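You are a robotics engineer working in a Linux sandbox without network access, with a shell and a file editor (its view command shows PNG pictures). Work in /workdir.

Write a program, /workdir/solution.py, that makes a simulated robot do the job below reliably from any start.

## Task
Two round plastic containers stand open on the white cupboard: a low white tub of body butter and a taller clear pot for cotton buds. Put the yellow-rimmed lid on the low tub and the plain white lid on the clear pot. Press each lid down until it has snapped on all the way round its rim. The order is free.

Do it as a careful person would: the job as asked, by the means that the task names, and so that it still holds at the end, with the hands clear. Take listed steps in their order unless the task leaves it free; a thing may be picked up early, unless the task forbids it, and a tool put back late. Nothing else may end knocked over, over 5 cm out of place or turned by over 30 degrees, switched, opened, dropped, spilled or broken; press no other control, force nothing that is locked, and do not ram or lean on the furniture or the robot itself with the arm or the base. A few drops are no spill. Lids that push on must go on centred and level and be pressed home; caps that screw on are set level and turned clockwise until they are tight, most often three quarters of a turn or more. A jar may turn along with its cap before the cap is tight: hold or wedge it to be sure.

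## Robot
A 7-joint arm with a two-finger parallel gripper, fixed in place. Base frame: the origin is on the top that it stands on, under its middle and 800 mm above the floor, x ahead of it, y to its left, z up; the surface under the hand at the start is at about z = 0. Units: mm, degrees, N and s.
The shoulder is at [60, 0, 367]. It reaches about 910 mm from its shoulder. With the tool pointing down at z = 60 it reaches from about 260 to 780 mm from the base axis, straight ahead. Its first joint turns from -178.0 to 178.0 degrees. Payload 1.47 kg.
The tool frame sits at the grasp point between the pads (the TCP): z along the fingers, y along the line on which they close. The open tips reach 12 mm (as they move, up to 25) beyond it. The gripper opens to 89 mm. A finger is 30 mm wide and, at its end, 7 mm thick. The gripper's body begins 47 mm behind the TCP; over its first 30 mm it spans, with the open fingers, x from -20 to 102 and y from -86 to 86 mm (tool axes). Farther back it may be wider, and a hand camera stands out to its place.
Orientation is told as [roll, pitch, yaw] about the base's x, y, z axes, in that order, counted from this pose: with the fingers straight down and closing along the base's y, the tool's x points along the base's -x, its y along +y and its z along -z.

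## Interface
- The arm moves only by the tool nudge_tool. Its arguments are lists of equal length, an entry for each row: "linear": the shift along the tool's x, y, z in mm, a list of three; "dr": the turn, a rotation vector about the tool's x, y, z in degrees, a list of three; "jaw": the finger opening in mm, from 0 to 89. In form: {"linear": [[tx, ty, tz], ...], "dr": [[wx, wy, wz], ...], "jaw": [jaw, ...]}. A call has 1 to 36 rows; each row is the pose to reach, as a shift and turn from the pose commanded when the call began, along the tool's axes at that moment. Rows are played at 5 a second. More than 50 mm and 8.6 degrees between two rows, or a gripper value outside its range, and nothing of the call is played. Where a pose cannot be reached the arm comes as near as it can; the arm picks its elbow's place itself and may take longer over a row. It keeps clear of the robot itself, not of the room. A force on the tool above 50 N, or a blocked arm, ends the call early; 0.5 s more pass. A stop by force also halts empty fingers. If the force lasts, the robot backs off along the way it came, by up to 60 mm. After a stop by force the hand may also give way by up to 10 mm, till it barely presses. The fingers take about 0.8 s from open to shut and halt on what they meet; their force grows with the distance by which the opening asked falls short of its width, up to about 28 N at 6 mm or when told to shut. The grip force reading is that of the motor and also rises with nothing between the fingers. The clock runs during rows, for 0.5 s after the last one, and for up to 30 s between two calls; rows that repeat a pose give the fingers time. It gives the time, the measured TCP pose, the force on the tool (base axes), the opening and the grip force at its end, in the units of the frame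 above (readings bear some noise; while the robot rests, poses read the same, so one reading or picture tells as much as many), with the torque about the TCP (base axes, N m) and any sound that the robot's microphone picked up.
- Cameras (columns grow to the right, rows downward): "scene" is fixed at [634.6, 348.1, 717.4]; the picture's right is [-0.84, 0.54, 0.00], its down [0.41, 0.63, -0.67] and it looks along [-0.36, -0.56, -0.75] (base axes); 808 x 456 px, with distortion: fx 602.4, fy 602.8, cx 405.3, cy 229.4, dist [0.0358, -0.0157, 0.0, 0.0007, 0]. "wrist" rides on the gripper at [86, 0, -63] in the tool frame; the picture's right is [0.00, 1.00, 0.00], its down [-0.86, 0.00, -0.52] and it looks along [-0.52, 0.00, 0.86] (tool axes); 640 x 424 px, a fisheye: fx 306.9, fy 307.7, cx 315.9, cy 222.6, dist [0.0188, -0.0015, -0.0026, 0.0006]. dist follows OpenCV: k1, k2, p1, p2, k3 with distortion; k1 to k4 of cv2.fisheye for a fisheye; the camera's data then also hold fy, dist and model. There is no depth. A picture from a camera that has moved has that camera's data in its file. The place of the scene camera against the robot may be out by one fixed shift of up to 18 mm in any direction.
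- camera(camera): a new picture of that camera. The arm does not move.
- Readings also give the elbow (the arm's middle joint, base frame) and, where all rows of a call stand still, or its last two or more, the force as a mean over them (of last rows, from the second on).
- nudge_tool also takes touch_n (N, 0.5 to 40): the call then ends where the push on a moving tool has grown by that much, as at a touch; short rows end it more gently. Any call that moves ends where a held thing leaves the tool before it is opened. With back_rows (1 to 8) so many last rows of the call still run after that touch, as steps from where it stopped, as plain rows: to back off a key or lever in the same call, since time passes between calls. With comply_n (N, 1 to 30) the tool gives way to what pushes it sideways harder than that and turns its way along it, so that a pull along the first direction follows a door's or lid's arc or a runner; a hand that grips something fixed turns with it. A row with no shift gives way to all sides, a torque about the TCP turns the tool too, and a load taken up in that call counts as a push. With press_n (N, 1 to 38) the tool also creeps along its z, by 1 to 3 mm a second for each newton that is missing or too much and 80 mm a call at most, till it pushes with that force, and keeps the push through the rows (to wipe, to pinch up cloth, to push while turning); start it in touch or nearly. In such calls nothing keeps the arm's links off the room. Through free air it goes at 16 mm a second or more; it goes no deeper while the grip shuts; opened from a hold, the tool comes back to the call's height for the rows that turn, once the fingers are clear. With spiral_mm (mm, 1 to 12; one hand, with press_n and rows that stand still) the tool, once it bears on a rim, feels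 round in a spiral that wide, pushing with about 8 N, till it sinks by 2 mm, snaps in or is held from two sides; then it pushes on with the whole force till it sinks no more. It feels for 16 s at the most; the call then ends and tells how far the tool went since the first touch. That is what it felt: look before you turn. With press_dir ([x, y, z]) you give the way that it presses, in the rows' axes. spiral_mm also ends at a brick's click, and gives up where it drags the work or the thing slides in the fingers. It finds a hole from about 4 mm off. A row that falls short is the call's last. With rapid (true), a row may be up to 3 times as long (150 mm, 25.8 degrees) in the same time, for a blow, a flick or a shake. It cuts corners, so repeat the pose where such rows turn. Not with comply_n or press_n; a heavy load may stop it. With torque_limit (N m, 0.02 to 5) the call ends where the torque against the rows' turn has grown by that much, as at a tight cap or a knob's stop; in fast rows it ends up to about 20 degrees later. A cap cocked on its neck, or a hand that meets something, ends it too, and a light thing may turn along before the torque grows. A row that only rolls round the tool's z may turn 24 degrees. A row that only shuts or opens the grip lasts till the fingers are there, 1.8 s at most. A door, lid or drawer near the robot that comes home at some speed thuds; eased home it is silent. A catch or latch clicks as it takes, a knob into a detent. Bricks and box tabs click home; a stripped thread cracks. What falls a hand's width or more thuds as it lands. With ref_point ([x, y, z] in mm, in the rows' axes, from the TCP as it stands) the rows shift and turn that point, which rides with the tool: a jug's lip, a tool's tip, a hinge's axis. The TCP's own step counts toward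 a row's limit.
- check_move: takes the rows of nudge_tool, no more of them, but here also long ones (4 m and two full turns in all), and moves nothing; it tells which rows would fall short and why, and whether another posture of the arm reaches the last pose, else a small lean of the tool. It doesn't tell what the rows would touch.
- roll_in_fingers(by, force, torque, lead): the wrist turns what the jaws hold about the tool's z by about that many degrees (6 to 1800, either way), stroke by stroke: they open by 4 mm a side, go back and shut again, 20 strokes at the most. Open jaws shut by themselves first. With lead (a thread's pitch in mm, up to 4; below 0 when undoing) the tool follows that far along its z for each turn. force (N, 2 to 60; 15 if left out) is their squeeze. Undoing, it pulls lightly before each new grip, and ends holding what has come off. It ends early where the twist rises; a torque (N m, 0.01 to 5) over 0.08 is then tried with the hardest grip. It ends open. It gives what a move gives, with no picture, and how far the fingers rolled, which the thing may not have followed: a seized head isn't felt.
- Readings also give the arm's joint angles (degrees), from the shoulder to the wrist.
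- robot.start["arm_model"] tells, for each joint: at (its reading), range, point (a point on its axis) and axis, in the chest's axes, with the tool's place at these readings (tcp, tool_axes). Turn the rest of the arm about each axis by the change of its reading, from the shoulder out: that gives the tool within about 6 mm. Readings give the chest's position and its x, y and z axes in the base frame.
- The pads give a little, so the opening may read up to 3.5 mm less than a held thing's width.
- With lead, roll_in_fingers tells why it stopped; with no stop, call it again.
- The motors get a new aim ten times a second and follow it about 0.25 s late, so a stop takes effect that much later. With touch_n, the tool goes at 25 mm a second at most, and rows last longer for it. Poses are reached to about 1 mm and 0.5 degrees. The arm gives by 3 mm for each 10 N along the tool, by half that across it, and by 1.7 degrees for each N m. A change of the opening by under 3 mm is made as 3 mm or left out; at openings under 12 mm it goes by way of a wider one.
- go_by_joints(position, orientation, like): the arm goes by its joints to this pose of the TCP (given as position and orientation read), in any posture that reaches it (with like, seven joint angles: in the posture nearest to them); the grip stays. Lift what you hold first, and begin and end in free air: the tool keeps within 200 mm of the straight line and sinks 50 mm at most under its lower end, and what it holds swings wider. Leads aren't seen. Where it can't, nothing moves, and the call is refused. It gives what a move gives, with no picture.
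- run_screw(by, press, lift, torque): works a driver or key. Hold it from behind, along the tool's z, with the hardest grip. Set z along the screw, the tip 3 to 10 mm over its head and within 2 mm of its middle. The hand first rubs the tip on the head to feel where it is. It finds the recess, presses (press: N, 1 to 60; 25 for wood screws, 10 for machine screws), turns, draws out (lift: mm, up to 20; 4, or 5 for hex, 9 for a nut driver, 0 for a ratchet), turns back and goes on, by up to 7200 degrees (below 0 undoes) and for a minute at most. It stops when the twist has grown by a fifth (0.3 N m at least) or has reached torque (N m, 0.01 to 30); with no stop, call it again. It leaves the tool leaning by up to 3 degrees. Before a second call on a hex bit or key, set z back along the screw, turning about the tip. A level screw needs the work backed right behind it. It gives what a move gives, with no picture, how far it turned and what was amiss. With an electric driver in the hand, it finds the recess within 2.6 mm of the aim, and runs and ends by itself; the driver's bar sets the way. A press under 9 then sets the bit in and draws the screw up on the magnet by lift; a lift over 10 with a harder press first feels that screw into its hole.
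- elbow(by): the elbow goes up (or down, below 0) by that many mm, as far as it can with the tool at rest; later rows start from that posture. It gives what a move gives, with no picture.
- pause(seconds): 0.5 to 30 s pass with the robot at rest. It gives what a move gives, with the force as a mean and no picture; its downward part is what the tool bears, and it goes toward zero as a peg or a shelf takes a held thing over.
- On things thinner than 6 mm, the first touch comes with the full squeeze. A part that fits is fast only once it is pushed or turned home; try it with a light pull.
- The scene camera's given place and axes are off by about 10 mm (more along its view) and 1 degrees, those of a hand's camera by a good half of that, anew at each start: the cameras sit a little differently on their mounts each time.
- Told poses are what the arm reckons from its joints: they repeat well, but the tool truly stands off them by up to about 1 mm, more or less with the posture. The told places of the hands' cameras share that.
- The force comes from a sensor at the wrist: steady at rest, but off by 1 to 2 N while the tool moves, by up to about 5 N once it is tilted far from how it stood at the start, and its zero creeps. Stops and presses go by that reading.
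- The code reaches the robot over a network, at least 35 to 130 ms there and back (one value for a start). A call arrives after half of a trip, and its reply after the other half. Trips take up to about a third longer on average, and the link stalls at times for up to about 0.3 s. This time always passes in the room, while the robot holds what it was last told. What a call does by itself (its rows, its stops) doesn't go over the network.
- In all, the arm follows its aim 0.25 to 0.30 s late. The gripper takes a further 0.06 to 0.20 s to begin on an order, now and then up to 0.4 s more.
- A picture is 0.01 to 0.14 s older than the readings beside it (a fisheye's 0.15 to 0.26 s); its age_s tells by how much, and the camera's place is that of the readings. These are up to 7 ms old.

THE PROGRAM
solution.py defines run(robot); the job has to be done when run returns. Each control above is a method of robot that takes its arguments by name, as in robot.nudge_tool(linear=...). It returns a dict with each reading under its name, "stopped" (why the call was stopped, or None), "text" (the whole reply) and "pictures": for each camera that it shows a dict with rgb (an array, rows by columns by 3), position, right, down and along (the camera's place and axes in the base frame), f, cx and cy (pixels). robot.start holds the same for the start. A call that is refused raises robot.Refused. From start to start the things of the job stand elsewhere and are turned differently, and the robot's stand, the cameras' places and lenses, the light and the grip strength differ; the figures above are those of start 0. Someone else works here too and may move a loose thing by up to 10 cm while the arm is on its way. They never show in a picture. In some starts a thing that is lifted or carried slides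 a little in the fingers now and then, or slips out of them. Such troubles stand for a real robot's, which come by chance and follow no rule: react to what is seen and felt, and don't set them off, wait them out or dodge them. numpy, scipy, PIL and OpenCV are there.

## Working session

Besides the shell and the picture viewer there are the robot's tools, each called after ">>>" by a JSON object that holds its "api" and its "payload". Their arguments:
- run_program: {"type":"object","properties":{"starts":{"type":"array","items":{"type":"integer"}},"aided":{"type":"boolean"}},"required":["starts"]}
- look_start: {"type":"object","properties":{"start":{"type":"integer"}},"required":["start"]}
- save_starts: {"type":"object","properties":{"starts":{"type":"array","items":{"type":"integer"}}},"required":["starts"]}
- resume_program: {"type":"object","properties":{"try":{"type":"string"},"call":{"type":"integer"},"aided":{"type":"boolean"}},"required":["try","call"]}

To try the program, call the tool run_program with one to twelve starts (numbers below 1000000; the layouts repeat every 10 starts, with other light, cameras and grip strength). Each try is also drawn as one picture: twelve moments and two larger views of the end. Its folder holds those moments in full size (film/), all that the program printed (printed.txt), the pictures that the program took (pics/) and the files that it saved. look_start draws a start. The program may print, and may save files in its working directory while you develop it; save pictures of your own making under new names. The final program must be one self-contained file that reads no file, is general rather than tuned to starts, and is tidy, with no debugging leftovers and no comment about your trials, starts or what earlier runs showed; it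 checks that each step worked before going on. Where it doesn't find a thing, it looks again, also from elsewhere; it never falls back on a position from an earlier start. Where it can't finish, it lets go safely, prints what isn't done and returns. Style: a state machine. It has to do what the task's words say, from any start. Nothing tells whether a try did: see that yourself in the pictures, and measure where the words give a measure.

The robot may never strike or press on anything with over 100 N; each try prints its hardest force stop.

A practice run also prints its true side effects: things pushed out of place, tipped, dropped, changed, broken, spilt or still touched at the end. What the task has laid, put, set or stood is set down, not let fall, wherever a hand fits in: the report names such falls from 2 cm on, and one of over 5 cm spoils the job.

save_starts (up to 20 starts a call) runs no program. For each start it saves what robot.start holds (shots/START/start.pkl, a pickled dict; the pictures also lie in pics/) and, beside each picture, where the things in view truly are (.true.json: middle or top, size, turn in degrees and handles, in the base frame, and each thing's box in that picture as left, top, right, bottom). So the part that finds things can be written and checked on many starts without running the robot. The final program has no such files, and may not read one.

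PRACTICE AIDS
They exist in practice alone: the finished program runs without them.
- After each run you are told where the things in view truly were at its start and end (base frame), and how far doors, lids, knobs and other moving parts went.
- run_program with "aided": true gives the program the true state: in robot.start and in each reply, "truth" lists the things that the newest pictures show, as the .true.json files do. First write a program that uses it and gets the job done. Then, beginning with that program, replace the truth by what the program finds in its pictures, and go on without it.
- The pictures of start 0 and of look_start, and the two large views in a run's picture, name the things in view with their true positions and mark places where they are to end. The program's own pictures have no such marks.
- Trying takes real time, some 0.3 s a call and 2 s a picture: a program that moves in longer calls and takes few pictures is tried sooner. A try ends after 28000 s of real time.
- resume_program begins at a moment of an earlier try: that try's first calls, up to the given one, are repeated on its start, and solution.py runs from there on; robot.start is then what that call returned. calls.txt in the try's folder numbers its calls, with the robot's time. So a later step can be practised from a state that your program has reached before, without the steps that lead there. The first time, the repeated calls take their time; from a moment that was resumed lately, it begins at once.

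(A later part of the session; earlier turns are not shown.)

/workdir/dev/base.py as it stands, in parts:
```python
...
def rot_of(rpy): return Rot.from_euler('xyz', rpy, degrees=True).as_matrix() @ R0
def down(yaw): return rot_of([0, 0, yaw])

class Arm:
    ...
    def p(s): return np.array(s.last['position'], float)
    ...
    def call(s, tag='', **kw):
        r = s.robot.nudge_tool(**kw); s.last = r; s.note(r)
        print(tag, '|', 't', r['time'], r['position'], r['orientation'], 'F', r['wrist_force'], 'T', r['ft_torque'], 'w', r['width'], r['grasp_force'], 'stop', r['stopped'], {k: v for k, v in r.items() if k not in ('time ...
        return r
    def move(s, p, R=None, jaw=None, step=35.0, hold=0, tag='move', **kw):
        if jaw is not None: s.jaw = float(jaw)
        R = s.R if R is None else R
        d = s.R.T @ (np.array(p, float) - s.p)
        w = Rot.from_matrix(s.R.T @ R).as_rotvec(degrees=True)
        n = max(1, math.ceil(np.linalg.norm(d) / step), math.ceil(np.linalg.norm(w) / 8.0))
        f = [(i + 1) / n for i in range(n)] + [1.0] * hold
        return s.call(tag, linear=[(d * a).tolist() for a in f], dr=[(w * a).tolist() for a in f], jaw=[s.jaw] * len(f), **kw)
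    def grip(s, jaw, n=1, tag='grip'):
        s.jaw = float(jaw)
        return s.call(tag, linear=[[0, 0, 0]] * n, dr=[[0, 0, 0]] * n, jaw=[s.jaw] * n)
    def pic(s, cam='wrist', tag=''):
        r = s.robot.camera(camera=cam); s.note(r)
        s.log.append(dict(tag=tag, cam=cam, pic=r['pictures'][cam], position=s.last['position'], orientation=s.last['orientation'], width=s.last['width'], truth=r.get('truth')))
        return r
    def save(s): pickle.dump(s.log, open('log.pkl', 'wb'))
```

View /workdir/dev/v.png

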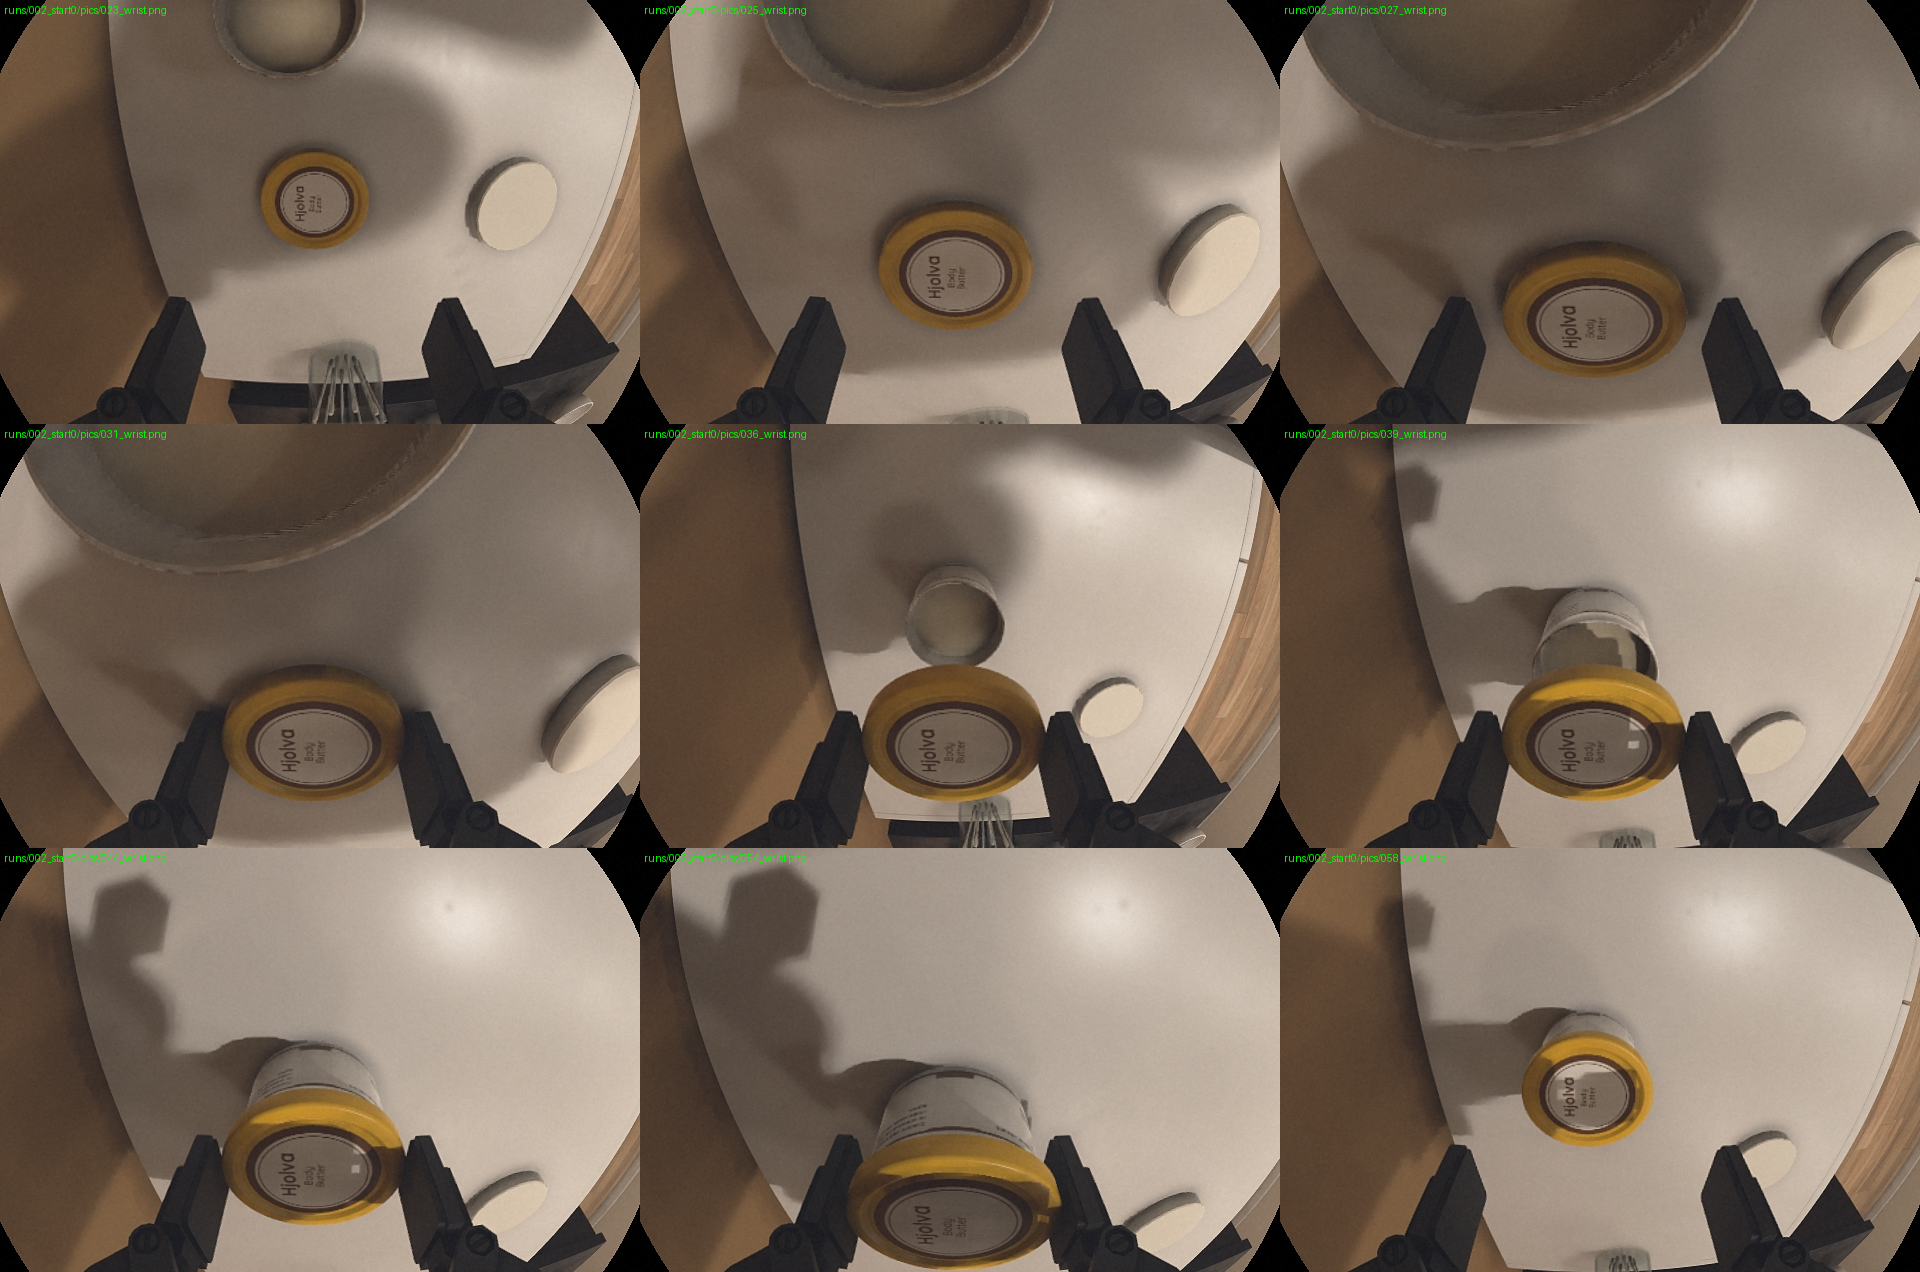

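```bash
cd /workdir; cat > dev/cam.py <<'E'
import numpy as np, cv2, pickle, json
def project(c, P):
    P=np.asarray(P,float); d=P-c['position']
    x=d@c['right']; y=d@c['down']; z=d@c['along']; k=c['dist']
    if c['model']=='fisheye':
        r=np.hypot(x,y); t=np.arctan2(r,z); t2=t*t
        s=t*(1+t2*(k[0]+t2*(k[1]+t2*(k[2]+t2*k[3]))))/np.maximum(r,1e-9)
        u,v=x*s,y*s
    else:
        a,b=x/z,y/z; r2=a*a+b*b; g=1+r2*(k[0]+r2*(k[1]+r2*k[4]))
        u=a*g+2*k[2]*a*b+k[3]*(r2+2*a*a); v=b*g+k[2]*(r2+2*b*b)+2*k[3]*a*b
    return np.stack([c['cx']+c['f']*u,c['cy']+c['fy']*v],-1)
def ortho(c,x0,x1,y0,y1,z,res=1.0):
    X,Y=np.meshgrid(np.arange(x0,x1,res),np.arange(y0,y1,res),indexing='ij')
    uv=project(c,np.stack([X,Y,np.full_like(X,z)],-1)).astype(np.float32)
    return cv2.remap(c['rgb'],uv[...,0],uv[...,1],cv2.INTER_LINEAR)
def load(s): return pickle.load(open(f'/workdir/shots/{s}/start.pkl','rb'))
E
cat > dev/o.py <<'E'
import sys; sys.path.insert(0,'dev')
from cam import *
from PIL import Image
ims=[]
for s in (0,2,3,4,6,7,17,8,9,11):
    im=ortho(load(s)['pictures']['wrist'],150,750,-340,200,0,1.5).copy()
    for y in range(-300,200,50): cv2.line(im,(int((y+340)/1.5),0),(int((y+340)/1.5),400),(0,255,0) if y%100==0 else (0,128,255),1)
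    for x in range(200,750,100): cv2.line(im,(0,int((x-150)/1.5)),(400,int((x-150)/1.5)),(0,255,0),1)
    cv2.putText(im,str(s),(5,20),0,0.7,(255,0,0),2)
    ims.append(im)
Image.fromarray(np.vstack([np.hstack(ims[:5]),np.hstack(ims[5:])])).save('dev/v.png')
E
python3 dev/o.py
```

```text
(no output)
```

View /workdir/dev/v.png

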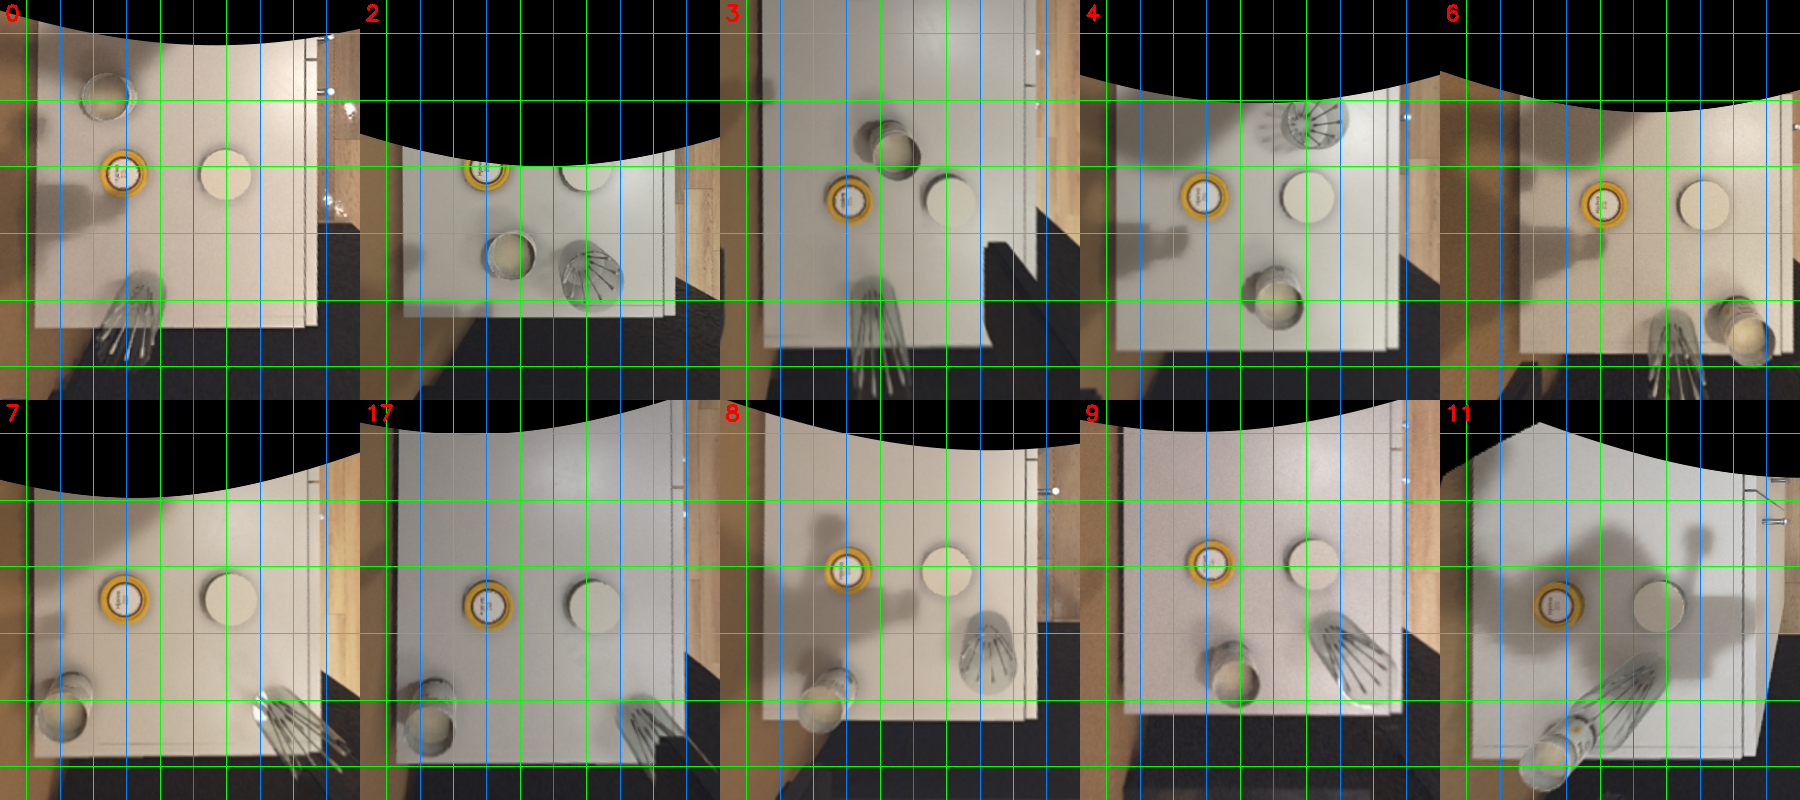

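```bash
cd /workdir; cat > dev/h.py <<'E'
import sys; sys.path.insert(0,'dev')
from cam import *
from PIL import Image
def plane(s, ax, off=0):
    d=load(s); c=d['pictures']['scene']; p=np.array(d['position'])
    A,Z=np.meshgrid(np.arange(-150,150,0.5),np.arange(330,-40,-0.5))
    P=np.zeros(A.shape+(3,))+p; P[...,ax]+=A; P[...,2]+=Z; P[...,1-ax]+=off
    uv=project(c,P).astype(np.float32)
    im=cv2.remap(c['rgb'],uv[...,0],uv[...,1],cv2.INTER_CUBIC)
    im=(255*(im/255.)**0.6).astype(np.uint8)
    for a in range(-150,150,25): cv2.line(im,((a+150)*2,0),((a+150)*2,740),(0,255,0) if a%50==0 else (0,128,255),1)
    for z in range(0,330,50): cv2.line(im,(0,(330-z)*2),(600,(330-z)*2),(0,255,0),1); cv2.putText(im,str(z),(2,(330-z)*2),0,0.5,(255,0,0),1)
    cv2.putText(im,f'{s} {c["position"]-p}',(5,20),0,0.6,(255,0,0),2)
    return im
Image.fromarray(np.hstack([plane(2,0),plane(6,0),plane(11,1)])).save('dev/v.png')
E
python3 dev/h.py
```

```text
(no output)
```

View /workdir/dev/v.png

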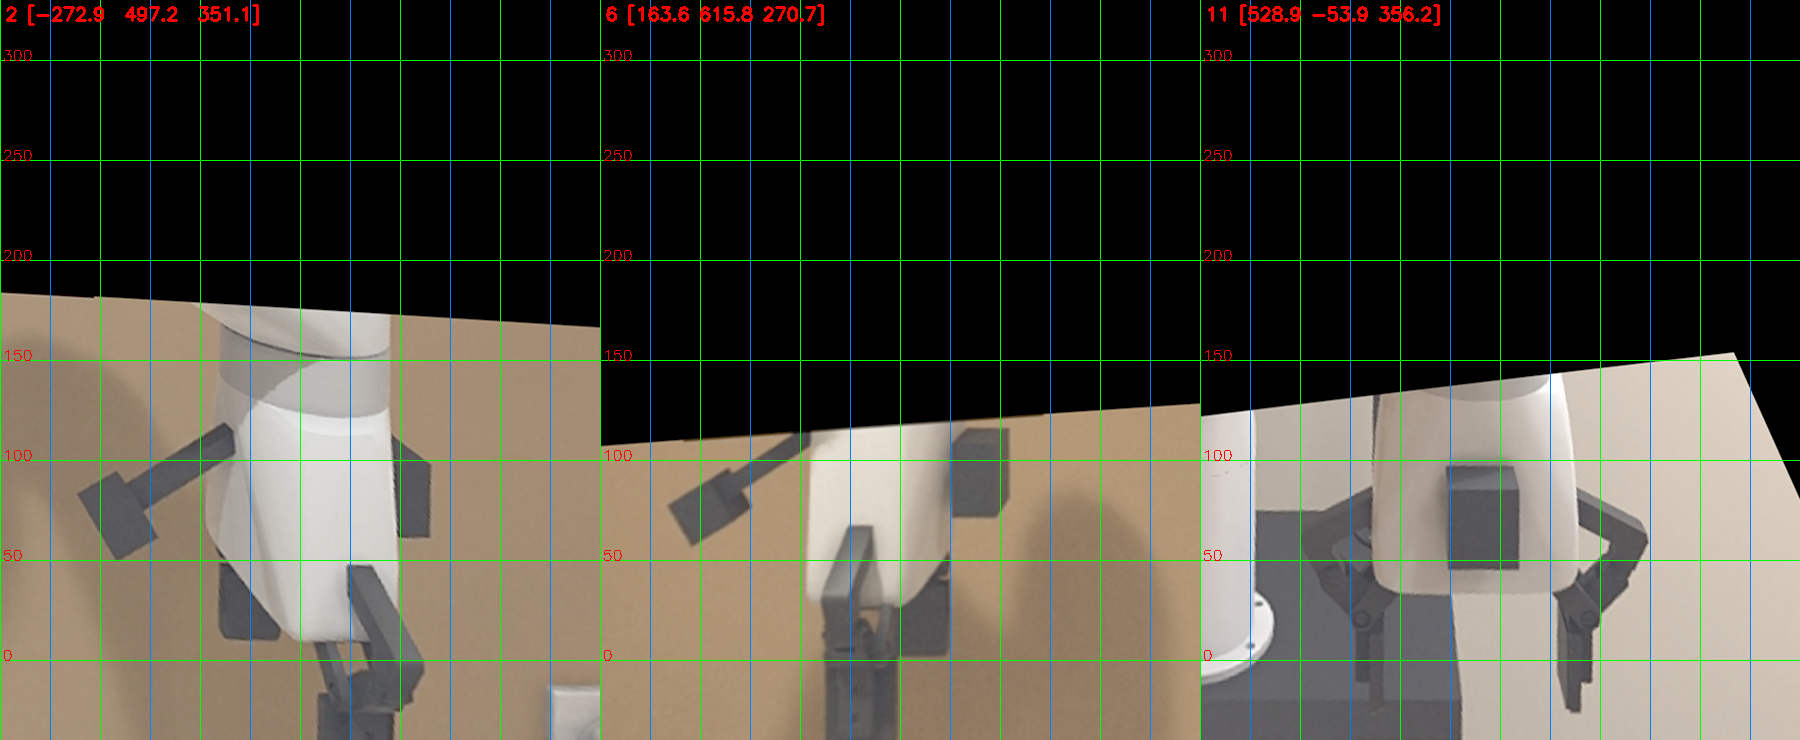

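```bash
cd /workdir; python3 - <<'E'
s=open('dev/base.py').read()
i=s.index("        print(tag, '|'"); j=s.index("        return r",i)
s=s[:i]+"""        print(f"{tag:14s}| t{r['time']:6.1f}", r['position'], r['orientation'], 'F', r.get('mean force', r['wrist_force']), 'T', r['ft_torque'], 'w', r['width'], r['grasp_force'], 'STOP' if r['stopped'] else '', (r['stopped'] or '')[:60], {k: v for k, v in r.items() if k not in ('time','position','orientation','wrist_force','ft_torque','width','grasp_force','stopped','text','pictures','truth','joint angles','elbow','chest position','chest axes','mean force',"joints allow a turn about the tool's z of")})
"""+s[j:]
open('dev/base.py','w').write(s)
E
cat > dev/e2.py <<'E'
def run(robot):
    a = Arm(robot)
    for lid, jar, H in (('cotton bud pot cap', 'cotton bud pot', 91), ('lid', 'body butter jar', 49)):
        R = down(0)
        a.move([a.p[0], a.p[1], 220], R, jaw=89)
        L = np.array(a.truth[lid]['centre'])
        a.move([L[0], L[1], 220], R, hold=2); a.pic()
        L = np.array(a.truth[lid]['centre'])
        a.move([L[0], L[1], 50], R, hold=2)
        a.move([L[0], L[1], 19.5], R, hold=2, step=10)
        a.grip(60); a.pic()
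        a.move([L[0], L[1], 200], R, hold=2)
        J = np.array(a.truth[jar]['centre'])
        a.move([J[0], J[1], 200], R, hold=2); a.pic()
        J = np.array(a.truth[jar]['centre'])
        a.move([J[0], J[1], H + 30], R, hold=2)
        for dx, dy in ((0, 6), (0, 4), (0, 3), (0, 2), (0, -2), (0, -3), (0, -4), (0, 0)):
            a.move([J[0] + dx, J[1] + dy, H + 26], R, hold=3, tag='up')
            a.move([J[0] + dx, J[1] + dy, H + 26], R, hold=2, tag='up')
            a.move([J[0] + dx, J[1] + dy, H + 6], R, step=1.0, touch_n=2.5, tag=f'touch {dx} {dy}')
            a.pic(); print(a.truth[jar]['centre'], a.truth[lid])
            J = np.array(a.truth[jar]['centre'])
        for f in (4, 7, 10, 13, 16, 19):
            a.call(f'press {f}', linear=[[0,0,0]]*6, dr=[[0,0,0]]*6, jaw=[60]*6, press_n=f)
        a.pic(); print(a.truth[jar]['centre'], a.truth[lid])
        a.grip(89)
        a.move([J[0], J[1], H + 60], R, hold=2); a.pic(); print(a.truth[jar]['centre'], a.truth[lid])
        J = np.array(a.truth[jar]['centre'])
        a.grip(0)
        for k in range(7):
            r = 0 if k == 0 else 24
            q = J[:2] + r * np.array([np.cos(k * np.pi / 3), np.sin(k * np.pi / 3)])
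            a.move([q[0], q[1], H + 36], R, hold=1)
            a.move([q[0], q[1], H + 20], R, step=1.5, touch_n=3, tag=f'touch {k}')
            a.call(f'press', linear=[[0,0,0]]*8, dr=[[0,0,0]]*8, jaw=[0]*8, press_n=32)
            a.move([q[0], q[1], H + 36], R)
        a.move([J[0], J[1], H + 80], R, hold=2, jaw=89); a.pic(); print(a.truth[jar]['centre'], a.truth[lid])
    a.save()
E
cat dev/base.py dev/e2.py > solution.py
```

```text
(no output)
```

>>> {"api": "run_program", "payload": {"starts": [0], "aided": true}}

```text
start 0: the program ran to its end; ended at 222 s after 168 calls; force stops 0; side effects: none; picture: runs/003_start0/film.png
truly, at the start (base frame, mm): body butter jar middle [288.0, -161.0, 25.0], turned 89.0 degrees; cotton bud pot middle [579.0, -121.0, 46.0], turned -78.0 degrees; cotton bud pot cap middle [400.0, 0.0, 6.0], turned -180.0 degrees; cotton bud middle [562.0, -106.0, 40.0], turned -132.0 degrees; cotton bud middle [556.0, -119.0, 40.0], turned -96.0 degrees; lid middle [400.0, -150.0, 5.0], turned -180.0 degrees; cotton bud middle [574.0, -99.0, 40.0], turned -168.0 degrees; cotton bud middle [559.0, -133.0, 40.0], turned -60.0 degrees; cotton bud middle [588.0, -100.0, 40.0], turned 156.0 degrees; cotton bud middle [570.0, -142.0, 40.0], turned -24.0 degrees; cotton bud middle [599.0, -109.0, 40.0], turned 120.0 degrees; cotton bud middle [584.0, -143.0, 40.0], turned 12.0 degrees; cotton bud middle [602.0, -123.0, 40.0], turned 84.0 degrees; cotton bud middle [596.0, -136.0, 40.0], turned 48.0 degrees
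truly, at the end (base frame, mm): body butter jar middle [280.0, -151.0, 25.0], turned 94.0 degrees; cotton bud pot middle [585.0, -121.0, 46.0], turned -79.0 degrees; lid middle [280.0, -151.0, 48.0], turned -176.0 degrees; cotton bud pot cap middle [585.0, -121.0, 88.0], turned 177.0 degrees; cotton bud middle [592.0, -135.0, 36.0], turned -75.0 degrees; cotton bud middle [589.0, -108.0, 35.0], turned -81.0 degrees; cotton bud middle [596.0, -136.0, 37.0], turned -34.0 degrees; cotton bud middle [594.0, -111.0, 35.0], turned -119.0 degrees; cotton bud middle [601.0, -134.0, 38.0], turned 7.0 degrees; cotton bud middle [600.0, -111.0, 37.0], turned -160.0 degrees; cotton bud middle [605.0, -130.0, 40.0], turned 45.0 degrees; cotton bud middle [604.0, -114.0, 38.0], turned 158.0 degrees; cotton bud middle [608.0, -125.0, 40.0], turned 82.0 degrees; cotton bud middle [607.0, -119.0, 39.0], turned 119.0 degrees
truly, parts that move: left cupboard door turns from 0 (shut) to 108 (open) degrees: 0 at the start, 0 to 0 on the way, 0 at the end; oil warmer switch turns from -12 (shut) to 12 (open) degrees: -12 at the start, -12 to -12 on the way, -12 at the end
.0 22.3   {}
move          | t 203.1 [263.1, -160.2, 77.5] [0.0, 0.1, -0.3] F [0.6, -1.0, 4.3] T [0.02, -0.02, -0.01] w 0.0 22.0   {}
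move          | t 204.1 [275.9, -180.2, 83.7] [0.0, 0.1, 0.1] F [0.0, -0.1, -0.1] T [0.02, 0.01, -0.01] w 0.0 20.8   {}
touch 4       | t 205.8 [276.8, -181.5, 77.7] [0.0, 0.1, 0.2] F [-0.1, -0.7, 0.2] T [0.07, -0.03, 0.0] w 0.0 22.0 STOP stopped in row 6: the force on the tool changed by as much a {'stopped in row 6': "the force on the tool changed by as much as was asked; the commanded pose now lies on the row's line, as far along as the tool got"}
press         | t 208.1 [279.1, -183.4, 77.0] [-0.1, -0.1, 0.1] F [-4.25, 2.44, 29.18] T [0.09, 0.19, 0.02] w 0.0 21.8   {}
move          | t 209.0 [276.2, -180.5, 77.6] [0.0, 0.1, 0.2] F [-0.3, -0.2, 6.1] T [0.01, 0.03, 0.01] w 0.0 22.2   {}
move          | t 210.0 [299.7, -180.6, 83.1] [0.1, 0.3, 0.1] F [0.3, -0.2, 0.0] T [0.03, 0.05, 0.01] w 0.0 20.9   {}
touch 5       | t 211.8 [300.6, -181.6, 77.7] [0.1, 0.3, 0.1] F [-0.2, 0.1, 0.4] T [-0.01, 0.0, 0.0] w 0.0 21.9 STOP stopped in row 6: the force on the tool changed by as much a {'stopped in row 6': "the force on the tool changed by as much as was asked; the commanded pose now lies on the row's line, as far along as the tool got"}
press         | t 214.0 [302.8, -184.8, 77.1] [-0.2, 0.4, 0.1] F [-3.68, -0.13, 28.76] T [0.09, 0.5, 0.01] w 0.0 22.3   {}
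move          | t 214.8 [299.9, -179.7, 77.3] [-0.2, -0.4, 0.1] F [-1.2, -0.7, 8.8] T [-0.02, 0.04, 0.02] w 0.0 21.7   {}
move          | t 215.8 [311.2, -159.7, 82.5] [0.5, 0.2, -0.2] F [0.1, -0.7, 0.0] T [0.1, 0.03, 0.0] w 0.0 20.6   {}
touch 6       | t 217.6 [312.4, -160.4, 77.7] [0.3, -0.2, -0.3] F [0.5, -0.8, 0.4] T [0.08, 0.05, 0.01] w 0.0 22.3 STOP stopped in row 6: the force on the tool changed by as much a {'stopped in row 6': "the force on the tool changed by as much as was asked; the commanded pose now lies on the row's line, as far along as the tool got"}
press         | t 219.8 [315.1, -162.2, 76.9] [0.2, 0.4, -0.2] F [-3.38, 2.74, 29.43] T [0.15, 0.6, -0.05] w 0.0 22.1   {}
move          | t 220.6 [311.9, -160.0, 77.6] [0.1, -0.6, -0.1] F [1.6, -0.9, 5.1] T [0.02, 0.06, 0.0] w 0.0 21.8   {}
move          | t 222.0 [286.5, -160.6, 127.5] [-0.2, 0.0, 0.2] F [-0.31, -0.04, 0.03] T [0.05, 0.04, 0.01] w 88.8 0.0   {}
[280.0, -151.0, 25.0] {'name': 'lid', 'centre': [280.0, -151.0, 48.0], 'size': [72.0, 72.0, 10.0], 'yaw': -176.0, 'tilt': 0, 'foot_top_z': [44.0, 53.0]}
```

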